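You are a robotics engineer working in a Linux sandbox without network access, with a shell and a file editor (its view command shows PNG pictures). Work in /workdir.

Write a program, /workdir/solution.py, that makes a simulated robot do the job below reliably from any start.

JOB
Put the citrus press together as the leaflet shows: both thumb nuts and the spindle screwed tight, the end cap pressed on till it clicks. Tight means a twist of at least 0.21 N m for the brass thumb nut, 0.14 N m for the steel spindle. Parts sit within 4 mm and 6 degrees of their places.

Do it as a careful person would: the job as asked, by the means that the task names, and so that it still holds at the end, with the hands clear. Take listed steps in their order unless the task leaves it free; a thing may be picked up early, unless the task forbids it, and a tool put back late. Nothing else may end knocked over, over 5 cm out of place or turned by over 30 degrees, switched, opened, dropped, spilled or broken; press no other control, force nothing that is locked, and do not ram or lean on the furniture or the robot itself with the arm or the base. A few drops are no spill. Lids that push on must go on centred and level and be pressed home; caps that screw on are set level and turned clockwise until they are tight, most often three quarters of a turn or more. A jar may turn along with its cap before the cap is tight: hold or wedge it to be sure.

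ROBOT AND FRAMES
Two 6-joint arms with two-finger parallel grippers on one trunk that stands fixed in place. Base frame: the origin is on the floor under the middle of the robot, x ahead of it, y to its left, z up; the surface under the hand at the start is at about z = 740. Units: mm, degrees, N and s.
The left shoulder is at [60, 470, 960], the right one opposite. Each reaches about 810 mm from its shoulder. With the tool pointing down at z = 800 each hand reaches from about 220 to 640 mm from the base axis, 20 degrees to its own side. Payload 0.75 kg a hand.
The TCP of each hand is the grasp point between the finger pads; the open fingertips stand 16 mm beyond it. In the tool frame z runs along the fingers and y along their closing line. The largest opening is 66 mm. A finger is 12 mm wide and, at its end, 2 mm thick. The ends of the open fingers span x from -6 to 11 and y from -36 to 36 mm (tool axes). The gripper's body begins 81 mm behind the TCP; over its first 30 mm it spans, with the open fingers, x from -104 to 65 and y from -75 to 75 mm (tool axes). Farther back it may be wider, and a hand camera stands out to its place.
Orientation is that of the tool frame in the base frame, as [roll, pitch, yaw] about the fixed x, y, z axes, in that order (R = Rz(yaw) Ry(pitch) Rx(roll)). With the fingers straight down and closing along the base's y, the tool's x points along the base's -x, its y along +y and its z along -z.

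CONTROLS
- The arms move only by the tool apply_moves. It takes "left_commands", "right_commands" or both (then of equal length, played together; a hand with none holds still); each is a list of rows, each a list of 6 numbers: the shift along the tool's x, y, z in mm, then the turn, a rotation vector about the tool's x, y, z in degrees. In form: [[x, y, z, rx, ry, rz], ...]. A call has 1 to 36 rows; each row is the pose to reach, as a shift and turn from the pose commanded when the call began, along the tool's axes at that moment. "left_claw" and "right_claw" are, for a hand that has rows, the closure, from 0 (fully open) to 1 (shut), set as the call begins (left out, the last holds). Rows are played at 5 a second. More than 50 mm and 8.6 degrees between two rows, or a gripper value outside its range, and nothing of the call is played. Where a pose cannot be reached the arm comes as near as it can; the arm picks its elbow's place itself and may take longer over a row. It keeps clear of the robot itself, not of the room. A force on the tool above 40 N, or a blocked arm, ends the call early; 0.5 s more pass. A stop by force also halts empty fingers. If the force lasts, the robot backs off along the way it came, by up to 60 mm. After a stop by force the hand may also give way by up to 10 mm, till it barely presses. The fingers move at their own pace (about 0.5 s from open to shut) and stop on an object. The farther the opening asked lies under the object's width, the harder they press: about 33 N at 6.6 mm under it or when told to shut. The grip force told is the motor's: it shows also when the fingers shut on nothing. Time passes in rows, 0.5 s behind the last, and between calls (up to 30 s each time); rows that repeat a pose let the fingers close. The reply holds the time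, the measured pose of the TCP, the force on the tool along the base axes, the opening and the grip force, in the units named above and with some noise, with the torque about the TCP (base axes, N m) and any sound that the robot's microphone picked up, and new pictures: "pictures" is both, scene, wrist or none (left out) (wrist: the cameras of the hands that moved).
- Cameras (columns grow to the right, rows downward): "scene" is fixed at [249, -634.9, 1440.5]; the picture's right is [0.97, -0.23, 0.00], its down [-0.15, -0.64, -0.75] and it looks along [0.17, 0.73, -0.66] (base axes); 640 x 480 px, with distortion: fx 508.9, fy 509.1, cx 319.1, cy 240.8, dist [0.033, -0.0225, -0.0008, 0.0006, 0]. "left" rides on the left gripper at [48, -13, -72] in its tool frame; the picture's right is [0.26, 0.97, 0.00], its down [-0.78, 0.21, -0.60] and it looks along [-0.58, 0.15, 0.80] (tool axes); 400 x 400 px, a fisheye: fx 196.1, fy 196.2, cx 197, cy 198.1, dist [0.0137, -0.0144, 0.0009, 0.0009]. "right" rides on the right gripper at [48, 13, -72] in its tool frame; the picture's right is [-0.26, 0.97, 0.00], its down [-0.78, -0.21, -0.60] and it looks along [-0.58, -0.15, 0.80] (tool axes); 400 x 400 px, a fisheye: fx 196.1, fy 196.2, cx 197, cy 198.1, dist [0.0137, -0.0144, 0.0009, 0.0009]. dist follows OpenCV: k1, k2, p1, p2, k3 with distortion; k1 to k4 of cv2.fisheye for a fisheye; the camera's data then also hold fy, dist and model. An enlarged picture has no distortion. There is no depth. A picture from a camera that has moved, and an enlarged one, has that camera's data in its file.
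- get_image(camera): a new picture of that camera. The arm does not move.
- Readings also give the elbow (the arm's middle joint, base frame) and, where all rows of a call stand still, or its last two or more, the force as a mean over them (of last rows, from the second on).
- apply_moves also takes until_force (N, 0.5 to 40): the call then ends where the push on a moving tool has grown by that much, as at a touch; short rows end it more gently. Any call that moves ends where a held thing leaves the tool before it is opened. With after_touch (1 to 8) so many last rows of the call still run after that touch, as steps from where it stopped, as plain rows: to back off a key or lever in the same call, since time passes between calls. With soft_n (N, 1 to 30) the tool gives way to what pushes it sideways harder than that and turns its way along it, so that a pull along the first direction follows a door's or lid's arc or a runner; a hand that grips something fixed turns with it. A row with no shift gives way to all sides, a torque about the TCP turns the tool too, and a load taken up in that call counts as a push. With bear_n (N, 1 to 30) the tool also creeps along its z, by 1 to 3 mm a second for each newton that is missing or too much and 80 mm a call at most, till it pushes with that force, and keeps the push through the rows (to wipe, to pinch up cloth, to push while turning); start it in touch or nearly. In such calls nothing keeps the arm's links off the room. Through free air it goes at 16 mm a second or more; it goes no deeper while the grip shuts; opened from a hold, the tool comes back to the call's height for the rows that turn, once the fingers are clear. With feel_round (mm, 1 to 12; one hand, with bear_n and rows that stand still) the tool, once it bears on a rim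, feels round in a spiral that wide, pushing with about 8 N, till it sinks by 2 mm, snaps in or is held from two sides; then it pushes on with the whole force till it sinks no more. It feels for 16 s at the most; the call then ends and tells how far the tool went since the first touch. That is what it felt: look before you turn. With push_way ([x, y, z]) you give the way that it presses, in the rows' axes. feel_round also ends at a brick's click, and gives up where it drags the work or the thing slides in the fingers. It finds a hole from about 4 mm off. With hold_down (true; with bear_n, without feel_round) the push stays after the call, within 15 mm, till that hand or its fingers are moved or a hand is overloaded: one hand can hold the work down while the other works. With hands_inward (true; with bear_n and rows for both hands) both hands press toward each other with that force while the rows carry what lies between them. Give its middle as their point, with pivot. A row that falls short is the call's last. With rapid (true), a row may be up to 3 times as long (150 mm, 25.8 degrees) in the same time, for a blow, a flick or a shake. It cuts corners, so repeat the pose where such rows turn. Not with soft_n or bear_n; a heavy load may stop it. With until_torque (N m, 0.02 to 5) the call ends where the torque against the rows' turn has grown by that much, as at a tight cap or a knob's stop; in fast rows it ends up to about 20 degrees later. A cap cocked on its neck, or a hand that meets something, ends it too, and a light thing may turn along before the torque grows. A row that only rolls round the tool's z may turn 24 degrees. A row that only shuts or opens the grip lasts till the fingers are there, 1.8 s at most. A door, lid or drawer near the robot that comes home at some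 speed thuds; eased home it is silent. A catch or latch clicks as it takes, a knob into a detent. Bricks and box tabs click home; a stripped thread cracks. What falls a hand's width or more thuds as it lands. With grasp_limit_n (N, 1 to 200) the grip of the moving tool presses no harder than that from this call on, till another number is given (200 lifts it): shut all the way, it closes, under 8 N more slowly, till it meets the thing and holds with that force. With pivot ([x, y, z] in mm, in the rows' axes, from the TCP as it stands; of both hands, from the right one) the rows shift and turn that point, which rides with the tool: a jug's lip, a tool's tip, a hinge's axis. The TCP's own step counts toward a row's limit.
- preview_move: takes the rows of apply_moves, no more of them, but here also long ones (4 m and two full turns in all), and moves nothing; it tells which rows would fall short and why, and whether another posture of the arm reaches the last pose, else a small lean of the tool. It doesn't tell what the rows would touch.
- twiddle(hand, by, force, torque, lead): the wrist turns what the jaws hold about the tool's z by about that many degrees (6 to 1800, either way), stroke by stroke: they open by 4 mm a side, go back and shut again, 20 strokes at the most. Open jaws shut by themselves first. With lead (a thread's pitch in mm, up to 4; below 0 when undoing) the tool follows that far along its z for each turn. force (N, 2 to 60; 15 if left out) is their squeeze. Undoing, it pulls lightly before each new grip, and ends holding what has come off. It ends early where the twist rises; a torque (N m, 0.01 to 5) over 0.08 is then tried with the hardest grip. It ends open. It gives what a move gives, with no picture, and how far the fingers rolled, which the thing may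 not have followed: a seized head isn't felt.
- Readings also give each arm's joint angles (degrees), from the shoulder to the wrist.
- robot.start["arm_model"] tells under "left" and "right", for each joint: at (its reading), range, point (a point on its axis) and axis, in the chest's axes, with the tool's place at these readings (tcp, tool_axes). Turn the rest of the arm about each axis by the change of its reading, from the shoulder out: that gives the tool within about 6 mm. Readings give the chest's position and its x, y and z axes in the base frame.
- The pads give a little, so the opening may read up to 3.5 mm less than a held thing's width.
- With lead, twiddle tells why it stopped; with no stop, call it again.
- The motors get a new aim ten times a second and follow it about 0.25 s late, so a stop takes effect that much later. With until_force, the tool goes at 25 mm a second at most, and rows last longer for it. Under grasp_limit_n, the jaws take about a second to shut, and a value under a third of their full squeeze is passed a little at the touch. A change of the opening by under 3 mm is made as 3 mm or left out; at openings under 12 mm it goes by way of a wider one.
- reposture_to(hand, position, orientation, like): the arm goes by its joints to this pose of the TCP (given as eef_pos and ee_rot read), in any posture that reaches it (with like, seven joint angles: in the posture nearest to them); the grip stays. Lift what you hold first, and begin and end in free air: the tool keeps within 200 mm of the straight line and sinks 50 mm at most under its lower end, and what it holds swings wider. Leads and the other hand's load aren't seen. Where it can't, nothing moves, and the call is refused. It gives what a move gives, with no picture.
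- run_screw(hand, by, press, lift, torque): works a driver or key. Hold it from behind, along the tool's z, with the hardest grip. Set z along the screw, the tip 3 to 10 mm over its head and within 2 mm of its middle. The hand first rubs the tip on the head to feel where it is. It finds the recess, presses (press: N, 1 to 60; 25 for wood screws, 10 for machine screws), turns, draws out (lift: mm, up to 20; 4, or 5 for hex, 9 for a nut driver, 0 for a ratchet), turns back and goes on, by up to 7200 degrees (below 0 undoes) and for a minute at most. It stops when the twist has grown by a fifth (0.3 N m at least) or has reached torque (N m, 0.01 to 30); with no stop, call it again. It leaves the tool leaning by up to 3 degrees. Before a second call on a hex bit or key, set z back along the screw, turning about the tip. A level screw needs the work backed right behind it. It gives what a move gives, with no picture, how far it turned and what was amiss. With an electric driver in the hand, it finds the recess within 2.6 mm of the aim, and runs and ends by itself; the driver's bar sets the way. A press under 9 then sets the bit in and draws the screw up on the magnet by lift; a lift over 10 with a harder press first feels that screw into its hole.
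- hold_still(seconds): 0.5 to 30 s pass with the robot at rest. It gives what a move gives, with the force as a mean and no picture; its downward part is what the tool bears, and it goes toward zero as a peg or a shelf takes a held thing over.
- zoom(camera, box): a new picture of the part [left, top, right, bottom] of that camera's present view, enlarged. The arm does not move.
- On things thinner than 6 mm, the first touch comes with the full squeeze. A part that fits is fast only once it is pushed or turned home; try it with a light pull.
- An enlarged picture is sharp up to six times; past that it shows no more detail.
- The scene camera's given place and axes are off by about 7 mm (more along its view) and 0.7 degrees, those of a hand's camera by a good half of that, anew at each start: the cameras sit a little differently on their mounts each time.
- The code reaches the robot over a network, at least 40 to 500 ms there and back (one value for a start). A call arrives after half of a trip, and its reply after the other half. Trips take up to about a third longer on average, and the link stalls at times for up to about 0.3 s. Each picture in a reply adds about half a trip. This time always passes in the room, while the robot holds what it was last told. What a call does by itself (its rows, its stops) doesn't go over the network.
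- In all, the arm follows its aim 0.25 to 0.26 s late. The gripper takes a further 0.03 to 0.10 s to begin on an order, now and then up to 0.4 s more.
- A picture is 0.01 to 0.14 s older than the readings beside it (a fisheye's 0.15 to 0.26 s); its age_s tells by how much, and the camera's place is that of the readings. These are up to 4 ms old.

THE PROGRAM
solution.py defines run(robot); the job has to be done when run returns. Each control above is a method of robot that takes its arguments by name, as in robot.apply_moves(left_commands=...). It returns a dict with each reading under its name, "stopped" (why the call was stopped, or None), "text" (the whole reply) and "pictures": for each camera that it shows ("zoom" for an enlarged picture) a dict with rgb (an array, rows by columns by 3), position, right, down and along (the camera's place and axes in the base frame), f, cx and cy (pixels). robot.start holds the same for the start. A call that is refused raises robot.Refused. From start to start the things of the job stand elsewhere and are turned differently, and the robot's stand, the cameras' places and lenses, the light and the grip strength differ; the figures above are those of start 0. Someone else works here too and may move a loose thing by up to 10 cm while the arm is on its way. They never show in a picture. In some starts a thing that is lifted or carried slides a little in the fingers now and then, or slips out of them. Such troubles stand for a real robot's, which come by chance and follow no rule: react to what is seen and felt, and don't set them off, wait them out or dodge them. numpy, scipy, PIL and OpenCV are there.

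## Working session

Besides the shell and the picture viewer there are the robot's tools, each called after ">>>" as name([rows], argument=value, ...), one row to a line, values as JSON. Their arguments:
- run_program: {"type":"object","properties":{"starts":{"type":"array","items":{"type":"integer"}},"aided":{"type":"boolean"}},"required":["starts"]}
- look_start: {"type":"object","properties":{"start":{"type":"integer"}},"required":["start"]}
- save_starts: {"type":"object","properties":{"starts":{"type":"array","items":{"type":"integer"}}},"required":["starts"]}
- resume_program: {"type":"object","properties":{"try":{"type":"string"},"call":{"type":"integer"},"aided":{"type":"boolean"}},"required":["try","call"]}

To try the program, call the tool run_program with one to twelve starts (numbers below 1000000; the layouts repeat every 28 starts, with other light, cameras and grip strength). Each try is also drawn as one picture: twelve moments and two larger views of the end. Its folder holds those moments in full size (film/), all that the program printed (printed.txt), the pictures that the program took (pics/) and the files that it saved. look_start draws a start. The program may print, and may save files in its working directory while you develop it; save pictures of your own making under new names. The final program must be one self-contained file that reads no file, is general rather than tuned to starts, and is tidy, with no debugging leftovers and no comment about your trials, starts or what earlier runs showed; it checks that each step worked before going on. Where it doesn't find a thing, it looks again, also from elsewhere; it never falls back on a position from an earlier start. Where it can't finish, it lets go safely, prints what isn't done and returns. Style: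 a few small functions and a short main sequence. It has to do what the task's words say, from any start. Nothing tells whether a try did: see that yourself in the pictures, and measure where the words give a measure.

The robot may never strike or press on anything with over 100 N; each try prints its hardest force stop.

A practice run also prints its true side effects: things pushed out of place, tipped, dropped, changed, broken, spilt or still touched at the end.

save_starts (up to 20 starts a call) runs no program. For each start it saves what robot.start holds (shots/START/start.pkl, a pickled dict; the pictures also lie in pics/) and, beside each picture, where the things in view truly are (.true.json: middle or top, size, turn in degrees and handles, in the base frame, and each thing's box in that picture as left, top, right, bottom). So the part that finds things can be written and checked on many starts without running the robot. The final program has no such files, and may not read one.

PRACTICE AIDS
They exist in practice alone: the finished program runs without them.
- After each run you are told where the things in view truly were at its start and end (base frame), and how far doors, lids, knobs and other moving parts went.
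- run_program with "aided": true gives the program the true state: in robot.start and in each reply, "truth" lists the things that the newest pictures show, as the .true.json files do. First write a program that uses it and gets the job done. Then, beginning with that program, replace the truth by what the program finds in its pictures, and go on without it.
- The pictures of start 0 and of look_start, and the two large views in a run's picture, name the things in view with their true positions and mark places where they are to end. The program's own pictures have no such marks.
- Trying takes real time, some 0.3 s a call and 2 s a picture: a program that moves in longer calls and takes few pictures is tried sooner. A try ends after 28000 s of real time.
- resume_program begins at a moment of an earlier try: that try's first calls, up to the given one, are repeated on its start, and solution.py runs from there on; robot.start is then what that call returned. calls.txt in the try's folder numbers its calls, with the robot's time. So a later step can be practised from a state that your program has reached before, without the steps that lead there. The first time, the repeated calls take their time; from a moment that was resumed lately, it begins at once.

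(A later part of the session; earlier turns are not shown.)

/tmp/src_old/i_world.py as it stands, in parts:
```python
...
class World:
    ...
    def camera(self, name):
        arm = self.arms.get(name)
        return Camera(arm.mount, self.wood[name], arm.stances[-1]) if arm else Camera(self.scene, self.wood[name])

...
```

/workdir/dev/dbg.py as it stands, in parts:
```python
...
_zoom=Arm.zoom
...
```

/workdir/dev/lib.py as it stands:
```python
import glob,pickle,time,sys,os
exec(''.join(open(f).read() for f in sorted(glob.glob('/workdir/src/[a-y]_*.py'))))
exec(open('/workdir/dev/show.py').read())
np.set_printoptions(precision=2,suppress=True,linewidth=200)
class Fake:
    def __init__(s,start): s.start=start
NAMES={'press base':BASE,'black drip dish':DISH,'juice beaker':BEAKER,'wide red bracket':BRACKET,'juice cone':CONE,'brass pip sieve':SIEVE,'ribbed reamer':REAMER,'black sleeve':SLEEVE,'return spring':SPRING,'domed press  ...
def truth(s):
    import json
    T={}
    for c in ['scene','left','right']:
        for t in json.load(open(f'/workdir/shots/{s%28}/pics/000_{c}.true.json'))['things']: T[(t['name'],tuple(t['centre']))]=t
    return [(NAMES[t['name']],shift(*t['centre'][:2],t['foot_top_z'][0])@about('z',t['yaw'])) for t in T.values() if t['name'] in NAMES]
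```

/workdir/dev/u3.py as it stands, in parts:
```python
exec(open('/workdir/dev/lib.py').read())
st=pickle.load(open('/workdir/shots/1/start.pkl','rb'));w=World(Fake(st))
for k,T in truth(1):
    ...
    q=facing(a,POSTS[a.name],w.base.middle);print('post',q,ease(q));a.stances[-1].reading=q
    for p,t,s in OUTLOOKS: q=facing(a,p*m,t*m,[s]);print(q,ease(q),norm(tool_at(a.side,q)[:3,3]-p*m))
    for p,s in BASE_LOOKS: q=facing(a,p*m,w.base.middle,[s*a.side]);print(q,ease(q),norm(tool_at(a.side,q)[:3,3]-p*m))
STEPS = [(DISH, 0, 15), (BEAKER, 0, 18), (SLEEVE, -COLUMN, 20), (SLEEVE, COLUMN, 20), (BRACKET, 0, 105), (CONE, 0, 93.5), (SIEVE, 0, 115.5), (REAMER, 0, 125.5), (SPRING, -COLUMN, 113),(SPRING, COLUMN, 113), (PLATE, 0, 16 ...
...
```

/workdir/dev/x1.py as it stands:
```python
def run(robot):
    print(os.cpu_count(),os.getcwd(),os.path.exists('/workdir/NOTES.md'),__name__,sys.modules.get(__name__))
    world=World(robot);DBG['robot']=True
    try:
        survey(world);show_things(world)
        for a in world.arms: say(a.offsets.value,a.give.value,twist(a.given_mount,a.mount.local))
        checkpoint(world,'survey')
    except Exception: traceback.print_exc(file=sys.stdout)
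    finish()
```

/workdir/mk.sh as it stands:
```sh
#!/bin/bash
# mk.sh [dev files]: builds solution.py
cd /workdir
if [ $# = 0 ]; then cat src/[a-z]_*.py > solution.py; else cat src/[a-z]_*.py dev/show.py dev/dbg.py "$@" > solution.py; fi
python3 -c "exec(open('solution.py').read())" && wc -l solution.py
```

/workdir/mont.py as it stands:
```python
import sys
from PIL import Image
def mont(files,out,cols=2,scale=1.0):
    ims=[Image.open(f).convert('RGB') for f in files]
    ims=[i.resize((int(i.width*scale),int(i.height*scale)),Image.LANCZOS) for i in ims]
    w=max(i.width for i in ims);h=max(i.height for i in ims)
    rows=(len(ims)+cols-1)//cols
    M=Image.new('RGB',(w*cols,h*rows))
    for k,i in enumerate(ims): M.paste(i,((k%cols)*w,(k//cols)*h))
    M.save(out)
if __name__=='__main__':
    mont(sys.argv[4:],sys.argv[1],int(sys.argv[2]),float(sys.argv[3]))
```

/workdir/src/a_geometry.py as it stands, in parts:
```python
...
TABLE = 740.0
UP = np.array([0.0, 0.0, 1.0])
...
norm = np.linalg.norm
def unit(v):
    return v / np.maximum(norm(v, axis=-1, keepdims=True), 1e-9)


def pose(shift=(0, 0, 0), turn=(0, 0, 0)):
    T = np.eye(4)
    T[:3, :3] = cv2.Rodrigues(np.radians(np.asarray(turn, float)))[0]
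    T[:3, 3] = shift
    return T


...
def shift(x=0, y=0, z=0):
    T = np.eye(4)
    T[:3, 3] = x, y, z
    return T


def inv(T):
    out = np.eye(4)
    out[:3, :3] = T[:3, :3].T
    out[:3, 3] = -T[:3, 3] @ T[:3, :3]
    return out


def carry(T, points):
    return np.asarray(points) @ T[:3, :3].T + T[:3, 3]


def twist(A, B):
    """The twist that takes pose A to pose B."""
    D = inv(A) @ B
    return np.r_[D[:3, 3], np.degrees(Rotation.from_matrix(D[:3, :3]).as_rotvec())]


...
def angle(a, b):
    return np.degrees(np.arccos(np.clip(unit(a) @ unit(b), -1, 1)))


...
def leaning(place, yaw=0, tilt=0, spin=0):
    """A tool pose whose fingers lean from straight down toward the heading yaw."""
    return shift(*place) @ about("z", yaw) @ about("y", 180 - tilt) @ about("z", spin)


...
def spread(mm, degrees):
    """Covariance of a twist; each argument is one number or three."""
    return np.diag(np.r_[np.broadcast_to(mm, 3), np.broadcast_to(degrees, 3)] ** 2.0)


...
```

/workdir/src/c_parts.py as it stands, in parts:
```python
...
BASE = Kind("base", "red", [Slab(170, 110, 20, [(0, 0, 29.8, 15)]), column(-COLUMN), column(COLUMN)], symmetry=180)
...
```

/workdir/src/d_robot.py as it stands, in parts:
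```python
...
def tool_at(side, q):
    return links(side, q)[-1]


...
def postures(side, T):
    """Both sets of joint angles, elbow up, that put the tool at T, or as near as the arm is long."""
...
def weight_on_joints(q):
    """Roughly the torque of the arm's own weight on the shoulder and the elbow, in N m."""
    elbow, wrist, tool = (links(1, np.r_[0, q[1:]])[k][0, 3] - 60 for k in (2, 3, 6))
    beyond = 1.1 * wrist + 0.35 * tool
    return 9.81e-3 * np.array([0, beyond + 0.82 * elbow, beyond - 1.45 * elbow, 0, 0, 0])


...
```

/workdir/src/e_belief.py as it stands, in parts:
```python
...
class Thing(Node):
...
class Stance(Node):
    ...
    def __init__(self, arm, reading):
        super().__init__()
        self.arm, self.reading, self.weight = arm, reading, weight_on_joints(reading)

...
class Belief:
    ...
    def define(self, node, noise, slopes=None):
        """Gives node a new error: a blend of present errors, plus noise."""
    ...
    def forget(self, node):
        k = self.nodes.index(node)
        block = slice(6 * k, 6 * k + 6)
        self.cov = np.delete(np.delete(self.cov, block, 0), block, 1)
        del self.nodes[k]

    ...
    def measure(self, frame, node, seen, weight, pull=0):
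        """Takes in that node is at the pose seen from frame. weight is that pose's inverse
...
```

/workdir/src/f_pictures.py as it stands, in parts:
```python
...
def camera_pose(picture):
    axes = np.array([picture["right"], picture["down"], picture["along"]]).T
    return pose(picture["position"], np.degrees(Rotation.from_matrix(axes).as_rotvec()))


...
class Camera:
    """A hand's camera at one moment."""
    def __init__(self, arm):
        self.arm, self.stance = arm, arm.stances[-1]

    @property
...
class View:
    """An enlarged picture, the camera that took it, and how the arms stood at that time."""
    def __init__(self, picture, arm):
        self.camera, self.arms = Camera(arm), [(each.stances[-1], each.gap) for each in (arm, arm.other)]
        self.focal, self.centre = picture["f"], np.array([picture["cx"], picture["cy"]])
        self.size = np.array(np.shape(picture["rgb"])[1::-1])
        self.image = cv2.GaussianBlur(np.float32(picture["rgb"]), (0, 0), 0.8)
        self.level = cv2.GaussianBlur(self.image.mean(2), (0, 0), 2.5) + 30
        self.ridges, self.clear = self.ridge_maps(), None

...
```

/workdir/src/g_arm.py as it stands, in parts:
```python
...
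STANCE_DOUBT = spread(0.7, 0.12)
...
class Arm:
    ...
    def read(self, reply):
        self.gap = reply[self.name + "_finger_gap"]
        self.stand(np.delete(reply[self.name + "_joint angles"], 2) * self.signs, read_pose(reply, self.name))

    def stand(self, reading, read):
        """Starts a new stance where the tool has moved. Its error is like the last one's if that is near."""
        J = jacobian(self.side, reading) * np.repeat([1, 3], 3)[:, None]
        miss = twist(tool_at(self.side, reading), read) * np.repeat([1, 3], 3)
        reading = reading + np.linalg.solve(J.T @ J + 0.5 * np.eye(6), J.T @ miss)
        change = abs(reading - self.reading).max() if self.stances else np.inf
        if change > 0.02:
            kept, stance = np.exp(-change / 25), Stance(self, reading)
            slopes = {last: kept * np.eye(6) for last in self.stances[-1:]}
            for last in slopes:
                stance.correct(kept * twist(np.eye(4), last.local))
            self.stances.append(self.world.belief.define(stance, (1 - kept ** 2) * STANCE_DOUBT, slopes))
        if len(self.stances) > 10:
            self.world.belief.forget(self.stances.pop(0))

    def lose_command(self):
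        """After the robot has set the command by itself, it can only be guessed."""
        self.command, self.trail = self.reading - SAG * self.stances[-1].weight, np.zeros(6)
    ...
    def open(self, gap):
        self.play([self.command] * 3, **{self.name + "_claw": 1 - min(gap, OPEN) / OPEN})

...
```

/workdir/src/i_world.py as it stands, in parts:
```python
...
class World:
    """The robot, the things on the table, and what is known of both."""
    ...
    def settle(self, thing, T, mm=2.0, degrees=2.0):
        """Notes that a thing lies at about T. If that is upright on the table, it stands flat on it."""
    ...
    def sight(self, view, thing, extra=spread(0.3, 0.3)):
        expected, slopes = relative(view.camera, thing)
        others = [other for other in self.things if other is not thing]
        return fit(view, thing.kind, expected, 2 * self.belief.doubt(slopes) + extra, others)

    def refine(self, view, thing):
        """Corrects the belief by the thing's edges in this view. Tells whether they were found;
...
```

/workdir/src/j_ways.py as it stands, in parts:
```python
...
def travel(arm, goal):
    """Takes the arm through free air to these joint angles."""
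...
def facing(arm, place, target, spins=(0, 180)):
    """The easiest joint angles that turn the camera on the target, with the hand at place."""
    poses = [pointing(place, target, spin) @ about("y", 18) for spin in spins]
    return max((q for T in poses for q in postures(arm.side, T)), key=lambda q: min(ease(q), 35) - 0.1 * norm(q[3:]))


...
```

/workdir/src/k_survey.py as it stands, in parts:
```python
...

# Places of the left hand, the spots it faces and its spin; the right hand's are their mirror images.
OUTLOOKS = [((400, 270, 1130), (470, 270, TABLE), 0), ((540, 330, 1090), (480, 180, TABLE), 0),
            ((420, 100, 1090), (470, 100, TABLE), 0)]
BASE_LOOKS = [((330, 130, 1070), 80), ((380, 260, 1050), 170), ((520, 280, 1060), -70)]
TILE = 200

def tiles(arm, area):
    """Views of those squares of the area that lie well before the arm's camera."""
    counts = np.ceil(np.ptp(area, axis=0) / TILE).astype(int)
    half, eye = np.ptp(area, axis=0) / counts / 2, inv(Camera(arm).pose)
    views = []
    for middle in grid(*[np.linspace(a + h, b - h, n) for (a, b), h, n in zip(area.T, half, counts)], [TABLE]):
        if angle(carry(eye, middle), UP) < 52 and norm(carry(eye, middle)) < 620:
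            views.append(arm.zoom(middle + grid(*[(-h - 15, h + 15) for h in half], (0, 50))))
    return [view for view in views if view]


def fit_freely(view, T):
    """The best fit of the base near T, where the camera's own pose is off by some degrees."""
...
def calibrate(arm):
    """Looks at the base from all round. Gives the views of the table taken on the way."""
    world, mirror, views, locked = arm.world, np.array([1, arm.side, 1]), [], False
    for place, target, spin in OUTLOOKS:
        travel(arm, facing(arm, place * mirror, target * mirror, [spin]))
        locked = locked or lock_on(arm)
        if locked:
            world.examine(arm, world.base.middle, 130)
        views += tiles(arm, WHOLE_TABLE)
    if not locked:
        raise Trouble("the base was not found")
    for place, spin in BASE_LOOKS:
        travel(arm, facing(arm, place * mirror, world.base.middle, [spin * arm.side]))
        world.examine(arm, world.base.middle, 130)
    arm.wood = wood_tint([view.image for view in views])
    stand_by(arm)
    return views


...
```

```bash
cd /workdir && python3 - <<'E'
def sub(f,a,b,n=1):
    s=open(f).read(); assert s.count(a)>=1,(f,a); open(f,'w').write(s.replace(a,b) if n==0 else s.replace(a,b,n))
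f='src/k_survey.py'
sub(f,'''# Places of the left hand, the spots it faces and its spin; the right hand's are their mirror images.
OUTLOOKS = [((400, 270, 1130), (470, 270, TABLE), 0), ((540, 330, 1090), (480, 180, TABLE), 0),
            ((420, 100, 1090), (470, 100, TABLE), 0)]
BASE_LOOKS = [((330, 130, 1070), 80), ((380, 260, 1050), 170), ((520, 280, 1060), -70)]
''','''# Where the left hand looks from; the right hand's places are their mirror images.
OUTLOOKS = [((380, 120, 1090), -20, 5), ((540, 110, 1070), -35, 25), ((570, 330, 1090), -10, 15), ((340, 330, 1120), 0, 0)]
BASE_LOOKS = [((330, 130, 1070), 80), ((380, 260, 1050), 170), ((450, 300, 1060), -70)]
''')
sub(f,'''    half, eye = np.ptp(area, axis=0) / counts / 2, inv(Camera(arm).pose)
    views = []
''','''    half, views = np.ptp(area, axis=0) / counts / 2, []
    eye, ahead = Camera(arm).pose[:3, 3], Camera(arm).pose[:3, 2] + arm.pose[:3, 2]
''')
sub(f,"if angle(carry(eye, middle), UP) < 52 and norm(carry(eye, middle)) < 620:","if angle(middle - eye, ahead) < 40 and norm(middle - eye) < 580:")
sub(f,'''    for place, target, spin in OUTLOOKS:
        travel(arm, facing(arm, place * mirror, target * mirror, [spin]))
''','''    for place, yaw, tilt in OUTLOOKS:
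        travel(arm, postures(arm.side, leaning(place * mirror, yaw * arm.side, tilt))[0])
''')
sub('dev/u3.py',"for p,t,s in OUTLOOKS: q=facing(a,p*m,t*m,[s])","for p,t,s in OUTLOOKS: q=postures(a.side,leaning(p*m,t*a.side,s))[0]")
sub('dev/u3.py',"done=[]","done=[];STEPS=[]")
E
python3 dev/u3.py; ./mk.sh dev/x1.py
```

```text
post [  0.31 -26.01 119.95 -32.15  72.69  70.71] 53.314055646750575
[-48.57  22.08  53.76   2.42  99.75 -28.07] 26.24990431756511 6.355287432313019e-14
[-37.18  37.22  35.7    0.93  82.1   -2.1 ] 14.466632366133357 2.2914314707516465e-13
[-15.93  26.93  47.13   1.53  91.02  -5.7 ] 25.89685008506308 0.0
[-26.57  -7.85  87.41   0.   100.44 -26.57] 25.556202282635198 5.684341886080802e-14
[-65.18  15.19  73.47  30.98  95.19  15.36] 30.80712365853428 8.038873388460929e-14
[ -15.79  -18.13  128.2   -61.39   41.01 -105.35] 41.00589194745125 2.7847474288855413e-13
[ -7.77  18.76  72.77 -36.22 101.31  15.61] 24.694539324543584 0.0
post [ 31.17 -17.39 115.7   31.61  52.24 -52.24] 52.24038682147859
[48.57 22.08 53.76 -2.42 99.75 28.07] 26.24990431756511 6.355287432313019e-14
[37.18 37.22 35.7  -0.93 82.1   2.1 ] 14.466632366133357 2.2914314707516465e-13
[15.93 26.93 47.13 -1.53 91.02  5.7 ] 25.89685008506308 0.0
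[ 26.57  -7.85  87.41  -0.   100.44  26.57] 25.556202282635198 5.684341886080802e-14
[ 56.85 -13.22 117.15 -25.74  27.59 -61.63] 27.58559411780329 1.1368683772161603e-13
[  3.72  -4.11 131.88  93.62  71.32  61.97] 46.12317204771375 5.684341886080802e-14
[  1.01  19.23  82.81  55.9   99.57 -30.82] 26.433356514123517 0.0
1334 solution.py
```

>>> run_program(starts=[1])

```text
start 1: the program ran to its end; ended at 82 s after 125 calls; force stops 0; side effects: none; picture: runs/009_start1/film.png
truly, at the start (base frame, mm): press base middle [449.0, 123.0, 857.0], turned -88.0 degrees; black drip dish middle [628.0, 314.0, 747.0], turned -85.0 degrees; juice beaker middle [708.0, 296.0, 770.0], turned 82.0 degrees; wide red bracket middle [539.0, 308.0, 744.0], turned -92.0 degrees; juice cone middle [352.0, -39.0, 754.0], turned -156.0 degrees; brass pip sieve middle [295.0, -163.0, 748.0], turned -110.0 degrees; ribbed reamer middle [314.0, -246.0, 757.0], turned -56.0 degrees; black sleeve middle [642.0, -131.0, 782.0], turned 98.0 degrees; return spring middle [519.0, -287.0, 767.0], turned 11.0 degrees; black sleeve middle [548.0, -28.0, 782.0], turned 60.0 degrees; return spring middle [385.0, -222.0, 767.0], turned 22.0 degrees; domed press plate middle [381.0, 322.0, 751.0], turned -88.0 degrees; narrow red bridge middle [299.0, 342.0, 747.0], turned -78.0 degrees; black handwheel middle [336.0, 193.0, 746.0], turned 79.0 degrees; brass thumb nut middle [357.0, 115.0, 747.0], turned 83.0 degrees; brass thumb nut middle [546.0, 162.0, 747.0], turned 58.0 degrees
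truly, at the end (base frame, mm): press base middle [449.0, 123.0, 857.0], turned -88.0 degrees; black drip dish middle [628.0, 314.0, 747.0], turned -85.0 degrees; juice beaker middle [708.0, 296.0, 770.0], turned 82.0 degrees; wide red bracket middle [539.0, 308.0, 744.0], turned -92.0 degrees; juice cone middle [352.0, -39.0, 754.0], turned -156.0 degrees; brass pip sieve middle [295.0, -163.0, 748.0], turned -110.0 degrees; black sleeve middle [642.0, -131.0, 782.0], turned 98.0 degrees; return spring middle [519.0, -287.0, 767.0], turned 11.0 degrees; black sleeve middle [548.0, -28.0, 782.0], turned 60.0 degrees; return spring middle [385.0, -222.0, 767.0], turned 22.0 degrees; domed press plate middle [381.0, 322.0, 751.0], turned -88.0 degrees; narrow red bridge middle [299.0, 342.0, 747.0], turned -78.0 degrees; black handwheel middle [336.0, 193.0, 746.0], turned 79.0 degrees; brass thumb nut middle [357.0, 115.0, 747.0], turned 83.0 degrees; brass thumb nut middle [546.0, 162.0, 747.0], turned 58.0 degrees; steel spindle middle [594.0, 29.0, 753.0], turned 11.0 degrees
2 /workdir/runs/009_start1 True <run_path> None
  22.4 #36   look l r130 base 0.86 n248 s0.5
  29.1 #44   look l r130 base 0.92 n323 s1.4
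  33.2 #52   look l r130 base 0.80 n282 s1.0
  37.5 #61   look l r130 base 0.78 n570 s1.5
  41.3 #64   look l r130 base 0.84 n587 s0.9
  45.0 #67   look l r130 base 0.86 n508 s1.1
  50.8 #80   look r r130 base 0.82 n166 s0.6
  58.9 #92   look r r130 base 0.82 n431 s1.6
  62.6 #100   look r r130 base 0.74 n161 s1.4
  66.7 #108   look r r130 base 0.89 n260 s1.7
  71.7 #117   look r r130 base 0.75 n745 s1.7
  76.0 #120   look r r130 base 0.75 n704 s2.0
  79.3 #123   look r r130 base 0.82 n540 s2.2
  82.3 #125 base(447,126,-3) rack(503,-169,-3) brack(537,312,-3) bridg(295,345,-3) plate(378,325,-3) handw(333,195,-3) dish(626,317,-3) sieve(292,-162,-3) beake(706,299,-3) cone(349,-37,-3) reame(312,-247,-3) sleev(641,-130,-3) sleev(546,-26,-3) nut(354,117,-3) nut(543,165,-3) cap(307,101,-3) sprin(517,-287,-3) sprin(382,-221,-3) MISSING ['spindle']
  82.3 #125 [-1.47 -0.08 -0.28  4.83  0.02 -0.05] [0.   0.02 0.13 0.   0.   0.  ] [-2.35 -3.28  2.44  0.19  0.23  0.12]
  82.3 #125 [ 1.42 -0.64  1.11 -4.14 -0.42  0.74] [ 0.    0.03 -0.07  0.    0.    0.  ] [ 4.84  0.73 -3.82 -0.21 -0.42 -0.31]
Traceback (most recent call last):
  File "solution.py", line 1332, in run
    checkpoint(world,'survey')
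    ~~~~~~~~~~^^^^^^^^^^^^^^^^
  File "solution.py", line 1317, in checkpoint
    pickle.dump((world,DBG['n']),open('ck_%s.pkl'%name,'wb'));world.robot=r;say('CHECKPOINT',name)
    ~~~~~~~~~~~^^^^^^^^^^^^^^^^^^^^^^^^^^^^^^^^^^^^^^^^^^^^^^
_pickle.PicklingError: Can't pickle <class '<run_path>.World'>: import of module '<run_path>' failed
  82.3 #125 real 119 s cpu 57 s
```

```bash
cd /workdir && cat runs/009_start1/pics/014_zoom.json; echo; cat > dev/replay.py <<'E'
import json
def replies(run):
    "yields (n, control, reply or picture)"
    log=[l for l in pickle.load(open(f'{run}/log.pkl','rb'))];k=0
    for line in open(f'{run}/calls.txt'):
        n,_,_,c=line.split()[:4];n=int(n)
        if c=='zoom':
            p=json.load(open(f'{run}/pics/{n:03d}_zoom.json'));p['rgb']=cv2.imread(f'{run}/pics/{n:03d}_zoom.png')[...,::-1];yield n,c,p
        elif k<len(log): yield n,c,log[k][3];k+=1
def views_of(run,w,upto=10**9):
    for n,c,r in replies(run):
        if n>upto: break
        if c=='zoom':
            a=min(w.arms,key=lambda a:norm((tool_at(a.side,a.reading)@a.given_mount)[:3,3]-r['position']))
            a.stand(a.reading,camera_pose(r)@inv(a.given_mount));v=View(r,a);v.n=n;yield a,v
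        else:
            for a in w.arms: a.read(r)
E
python3 - <<'E'
def sub(f,a,b,n=1):
    s=open(f).read(); assert s.count(a)>=1,(f,a); open(f,'w').write(s.replace(a,b) if n==0 else s.replace(a,b,n))
f='/workdir/src/g_arm.py'
sub(f,'''            self.stances.append(self.world.belief.define(stance, (1 - kept ** 2) * STANCE_DOUBT, slopes))
        if len(self.stances) > 10:
            self.world.belief.forget(self.stances.pop(0))
''','''            self.stances.append(self.world.belief.define(stance, (1 - kept ** 2) * STANCE_DOUBT, slopes))
            for old in self.stances[:-1]:
                if not old.looked or old in self.stances[:-10]:
                    self.stances.remove(old)
                    self.world.belief.forget(old)
''')
sub('/workdir/src/e_belief.py',"self.arm, self.reading, self.weight = arm, reading, weight_on_joints(reading)","self.arm, self.reading, self.weight, self.looked = arm, reading, weight_on_joints(reading), False")
sub('/workdir/src/f_pictures.py',"        self.arm, self.stance = arm, arm.stances[-1]\n","        self.arm, self.stance = arm, arm.stances[-1]\n")
sub('/workdir/src/f_pictures.py',"        self.focal, self.centre = picture","        self.camera.stance.looked = True\n        self.focal, self.centre = picture")
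E
cat > dev/u4.py <<'E'
exec(open('/workdir/dev/lib.py').read());exec(open('/workdir/dev/replay.py').read())
st=pickle.load(open('/workdir/shots/1/start.pkl','rb'));w=World(Fake(st));run='runs/009_start1'
T0=[T for k,T in truth(1) if k is BASE][0]
looks={36,44,52,61,64,67,80,92,100,108,117,120,123};V=[];B=[]
for a,v in views_of(run,w):
    V.append(v)
    if v.n+1 in (36,80):
        s=fit_freely(v,T0)
        if w.base is None: w.base=Thing(BASE);w.settle(w.base,T0@shift(15,-20),30,10)
        w.belief.measure(v.camera,w.base,s.pose,s.weight);B.append(v)
    if v.n in looks: w.refine(v,w.base);B.append(v)
def rep(m):
    print(m,'base',twist(T0,w.base.pose),'table',twist(shift(z=TABLE),w.table.pose)[2:5])
    for a in w.arms: print('   ',a.offsets.value,a.give.value[1:3],twist(a.given_mount,a.mount.local),'st',np.std([twist(np.eye(4),s.local) for s in a.stances],0))
rep('first')
def reset():
    b=w.belief;b.nodes=[];b.cov=np.zeros((0,0))
    w.table.local=shift(z=TABLE);b.define(w.table,spread((0,0,.5),(.03,.03,0)))
    for a in w.arms:
        b.define(a.offsets,spread(3,3));a.give.value*=0;b.define(a.give,spread((0,.08,.08),0));b.define(a.mount,spread(3,.4))
        for s in a.stances: s.local=np.eye(4);b.define(s,STANCE_DOUBT)
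    for t in w.things: w.settle(t,shift(z=TABLE-t.pose[2,3])@t.pose,3,2)
for k in range(2):
    reset()
    for v in B: 
        if not w.refine(v,w.base): print('miss',v.n)
    rep('again')
for k,T in truth(1):
    if k is not BASE: t=Thing(k);w.settle(t,w.base.pose@inv(T0)@T)
for v in V:
    for t in w.things: w.refine(v,t)
rep('parts')
print(np.array([t.pose[:3,3]-T[:3,3] for t,(k,T) in zip(w.things[1:],[x for x in truth(1) if x[0] is not BASE])]).T)
pickle.dump((w,V),open('/tmp/cal1.pkl','wb'))
E
time python3 dev/u4.py
```

```text
{"position": [323.6, 126.2, 1157.0], "right": [0.0959, 0.9952, -0.0201], "down": [0.7529, -0.0593, 0.6555], "along": [0.6511, -0.0781, -0.755], "f": 307.2, "cx": 253.0, "cy": 490.3, "age_s": 0.175}Traceback (most recent call last):
  File "/workdir/dev/u4.py", line 5, in <module>
    for a,v in views_of(run,w):
               ~~~~~~~~^^^^^^^
  File "<string>", line 11, in views_of
  File "<string>", line 8, in replies
FileNotFoundError: [Errno 2] No such file or directory: 'runs/009_start1/pics/011_zoom.json'

real	0m0.334s
user	0m0.496s
sys	0m0.036s
```

```bash
cd /workdir && ls runs/009_start1/pics | grep png | tr '\n' ' '; sed -n 5,40p runs/009_start1/calls.txt | tr '\n' ';'; ls runs/009_start1
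```

```text
000_left.png 000_right.png 000_scene.png 013_zoom.png 014_zoom.png 015_zoom.png 016_zoom.png 017_zoom.png 018_zoom.png 019_zoom.png 020_zoom.png 021_zoom.png 023_zoom.png 024_zoom.png 025_zoom.png 026_zoom.png 027_zoom.png 028_zoom.png 029_zoom.png 030_zoom.png 034_zoom.png 035_zoom.png 036_zoom.png 037_zoom.png 038_zoom.png 039_zoom.png 040_zoom.png 041_zoom.png 042_zoom.png 043_zoom.png 044_zoom.png 045_zoom.png 049_zoom.png 050_zoom.png 051_zoom.png 052_zoom.png 053_zoom.png 054_zoom.png 057_zoom.png 059_zoom.png 060_zoom.png 061_zoom.png 062_zoom.png 063_zoom.png 064_zoom.png 067_zoom.png 071_zoom.png 074_zoom.png 080_zoom.png 081_zoom.png 082_zoom.png 083_zoom.png 084_zoom.png 085_zoom.png 087_zoom.png 088_zoom.png 089_zoom.png 090_zoom.png 091_zoom.png 092_zoom.png 093_zoom.png 094_zoom.png 095_zoom.png 096_zoom.png 097_zoom.png 098_zoom.png 102_zoom.png 103_zoom.png 104_zoom.png 105_zoom.png 106_zoom.png 107_zoom.png 110_zoom.png 111_zoom.png 113_zoom.png 114_zoom.png 115_zoom.png 116_zoom.png 119_zoom.png 120_zoom.png 121_zoom.png 122_zoom.png 123_zoom.png 124_zoom.png 126_zoom.png 129_zoom.png 133_zoom.png 136_zoom.png 5 6.2 s reposture_to;6 7.0 s apply_moves;7 8.8 s reposture_to;8 9.6 s apply_moves;9 11.9 s reposture_to;10 12.7 s apply_moves;11 12.9 s zoom;12 13.1 s zoom;13 13.4 s zoom;14 13.6 s zoom;15 13.9 s zoom;16 14.1 s zoom;17 14.4 s zoom;18 16.5 s zoom;19 17.2 s zoom;20 18.0 s zoom;21 18.8 s zoom;22 19.0 s zoom;23 19.3 s zoom;24 19.5 s zoom;25 19.8 s zoom;26 20.0 s zoom;27 20.2 s zoom;28 21.6 s reposture_to;29 22.4 s apply_moves;30 22.6 s zoom;31 22.8 s zoom;32 23.1 s zoom;33 23.4 s zoom;34 23.6 s zoom;35 24.8 s zoom;36 25.6 s zoom;37 25.9 s zoom;38 26.1 s zoom;39 26.4 s zoom;40 26.6 s zoom;calls.txt
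ck_survey.pkl
film
film.png
log.pkl
pics
printed.txt
solution.py
v0036.jpg
v0044.jpg
v0052.jpg
v0061.jpg
v0064.jpg
v0067.jpg
v0080.jpg
v0092.jpg
v0100.jpg
v0108.jpg
v0117.jpg
v0120.jpg
v0123.jpg
```

```bash
cd /workdir && python3 - <<'E'
s=open('dev/replay.py').read()
s=s.replace(";k=0\n",";k=0;files=iter(sorted(glob.glob(f'{run}/pics/*_zoom.json'),key=lambda f:int(f.split('/')[-1].split('_')[0])))\n")
s=s.replace("p=json.load(open(f'{run}/pics/{n:03d}_zoom.json'));p['rgb']=cv2.imread(f'{run}/pics/{n:03d}_zoom.png')","f=next(files);p=json.load(open(f));p['rgb']=cv2.imread(f[:-4]+'png')")
open('dev/replay.py','w').write(s)
s=open('dev/u4.py').read()
s=s.replace("if v.n+1 in (36,80):","if v.n in (LK):").replace("V=[];B=[]","V=[];B=[];LK=[int(x) for x in sys.argv[1:]]")
open('dev/u4.py','w').write(s)
E
sed -n 66,82p runs/009_start1/calls.txt | tr '\n' ';'; time python3 dev/u4.py 35 79
```

```text
66 45.0 s apply_moves;67 45.1 s zoom;68 47.1 s reposture_to;69 48.0 s apply_moves;70 50.0 s reposture_to;71 50.8 s apply_moves;72 51.0 s zoom;73 51.2 s zoom;74 51.5 s zoom;75 51.7 s zoom;76 52.0 s zoom;77 52.2 s zoom;78 52.5 s zoom;79 53.8 s zoom;80 54.4 s zoom;81 54.7 s zoom;82 55.0 s zoom;first base [-2.63 -0.56 -0.99 -0.07  0.13  0.41] table [-0.77  0.    0.03]
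    [-1.52  0.23 -0.25  4.95  0.35 -0.19] [0.02 0.  ] [-1.64 -1.24  2.74  0.1   0.05  0.1 ] st [0.37 0.31 0.14 0.06 0.06 0.06]
    [ 1.39 -0.01  0.32 -4.14 -0.47  0.82] [-0.01  0.03] [ 1.63  0.82 -4.11 -0.21 -0.19 -0.15] st [0.32 0.36 0.21 0.08 0.08 0.06]
again base [-3.48 -0.3  -0.98 -0.06  0.17  0.39] table [-0.77  0.01  0.03]
    [-1.45  0.22 -0.22  4.95  0.39 -0.18] [0.02 0.  ] [-1.86 -1.24  2.78  0.11  0.04  0.15] st [0.27 0.22 0.12 0.06 0.06 0.05]
    [ 1.43  0.03  0.23 -4.15 -0.41  0.91] [-0.01  0.03] [ 1.87  1.02 -4.08 -0.21 -0.17 -0.13] st [0.34 0.31 0.16 0.07 0.09 0.06]
again base [-3.4  -0.4  -0.92 -0.06  0.15  0.39] table [-0.73  0.01  0.02]
    [-1.46  0.2  -0.21  4.95  0.38 -0.23] [0.02 0.  ] [-1.82 -1.25  2.74  0.11  0.01  0.19] st [0.27 0.22 0.12 0.06 0.06 0.05]
    [ 1.42 -0.07  0.28 -4.15 -0.43  0.92] [-0.01  0.03] [ 2.04  0.96 -4.1  -0.21 -0.18 -0.14] st [0.35 0.31 0.17 0.07 0.08 0.05]
parts base [-3.37 -1.57 -4.6  -0.27  0.06  0.54] table [-3.57 -0.    0.12]
    [-1.64  0.79  0.43  5.17  0.08 -0.23] [-0.03 -0.13] [-0.22 -2.62  3.32  0.41 -0.07 -0.01] st [0.73 0.56 0.31 0.09 0.11 0.04]
    [ 1.62  0.59  0.1  -4.33 -0.37  1.  ] [-0.04  0.01] [ 2.32  1.2  -3.82 -0.04 -0.21 -0.24] st [0.8  0.67 0.89 0.14 0.16 0.06]
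[[-1.71 -2.2  -1.63 -1.66 -1.97 -1.02 -0.06 -0.93 -1.59 -1.22 -2.22 -2.47 -1.65 -1.53 -1.8 ]
 [ 3.19  2.88  3.74  2.35  1.87  0.1   2.    2.25  2.46  1.24  3.08  3.43  2.73  2.15  2.96]
 [-4.74 -5.03 -4.7  -4.24 -4.21 -4.16 -4.89 -4.45 -4.56 -4.34 -4.16 -4.13 -4.53 -4.29 -4.71]]
real	0m15.751s
user	0m28.106s
sys	0m0.623s
```

```bash
cd /workdir && cat > dev/u5.py <<'E'
src=open('/workdir/dev/u4.py').read();exec(src[:src.index("def reset")])
for k,T in truth(1):
    if k is not BASE: t=Thing(k);w.settle(t,w.base.pose@inv(T0)@T)
R={}
for v in V:
    for t in w.things:
        s=w.sight(v,t,spread(6,.3))
        if s and s.found>.55 and s.count>30:
            E=inv(v.camera.pose)@t.pose;m=t.kind.bounds.middle;a,b=carry(E,m),carry(s.pose,m);d=norm(a)
            sg=unit(inv(s.pose)[:3,3]-m);sd=1/np.sqrt(sg@s.weight[:3,:3]@sg)
            R.setdefault(t.kind.name,[]).append((d,v.focal/np.cos(np.radians(angle(a,UP))),100*(norm(b)/d-1),norm(np.cross(unit(a),b)),s.found,sd))
for k,r in R.items():
    r=np.array(r);print('%-12s n%2d dist %.0f f %.0f depth%% %.2f +- %.2f lat %.1f found %.2f sd %.1f'%(k,len(r),*np.median(r,0)[:3],r[:,2].std(),*np.median(r,0)[3:]))
E
python3 dev/u5.py 35 79 | tail -13; python3 mont.py /tmp/m.png 3 1.2 runs/009_start1/v00{36,52,61,64}.jpg runs/009_start1/v01{17,20}.jpg
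```

```text
base         n53 dist 353 f 449 depth% -0.04 +- 0.49 lat 0.7 found 0.83 sd 1.2
juice cone   n26 dist 429 f 396 depth% -0.22 +- 0.18 lat 1.3 found 0.76 sd 3.2
pip sieve    n10 dist 470 f 400 depth% -0.08 +- 0.40 lat 2.7 found 0.75 sd 3.9
reamer       n 3 dist 539 f 380 depth% -0.40 +- 0.84 lat 2.9 found 0.94 sd 7.5
spring       n35 dist 470 f 331 depth% 0.13 +- 0.50 lat 2.8 found 0.68 sd 11.4
bracket      n30 dist 497 f 426 depth% 0.34 +- 0.37 lat 1.7 found 0.88 sd 3.5
press plate  n25 dist 452 f 433 depth% -0.13 +- 0.49 lat 1.4 found 0.73 sd 3.2
handwheel    n26 dist 493 f 427 depth% 0.37 +- 0.19 lat 0.8 found 0.85 sd 3.6
thumb nut    n49 dist 473 f 426 depth% 0.40 +- 0.58 lat 0.8 found 0.84 sd 8.2
drip dish    n22 dist 541 f 433 depth% 0.39 +- 0.19 lat 2.3 found 0.84 sd 4.9
bridge       n16 dist 622 f 414 depth% 0.29 +- 0.38 lat 1.8 found 0.90 sd 3.7
sleeve       n52 dist 453 f 475 depth% 1.06 +- 0.48 lat 2.2 found 0.95 sd 4.6
beaker       n 9 dist 444 f 326 depth% 0.19 +- 0.25 lat 2.1 found 0.72 sd 5.9
```

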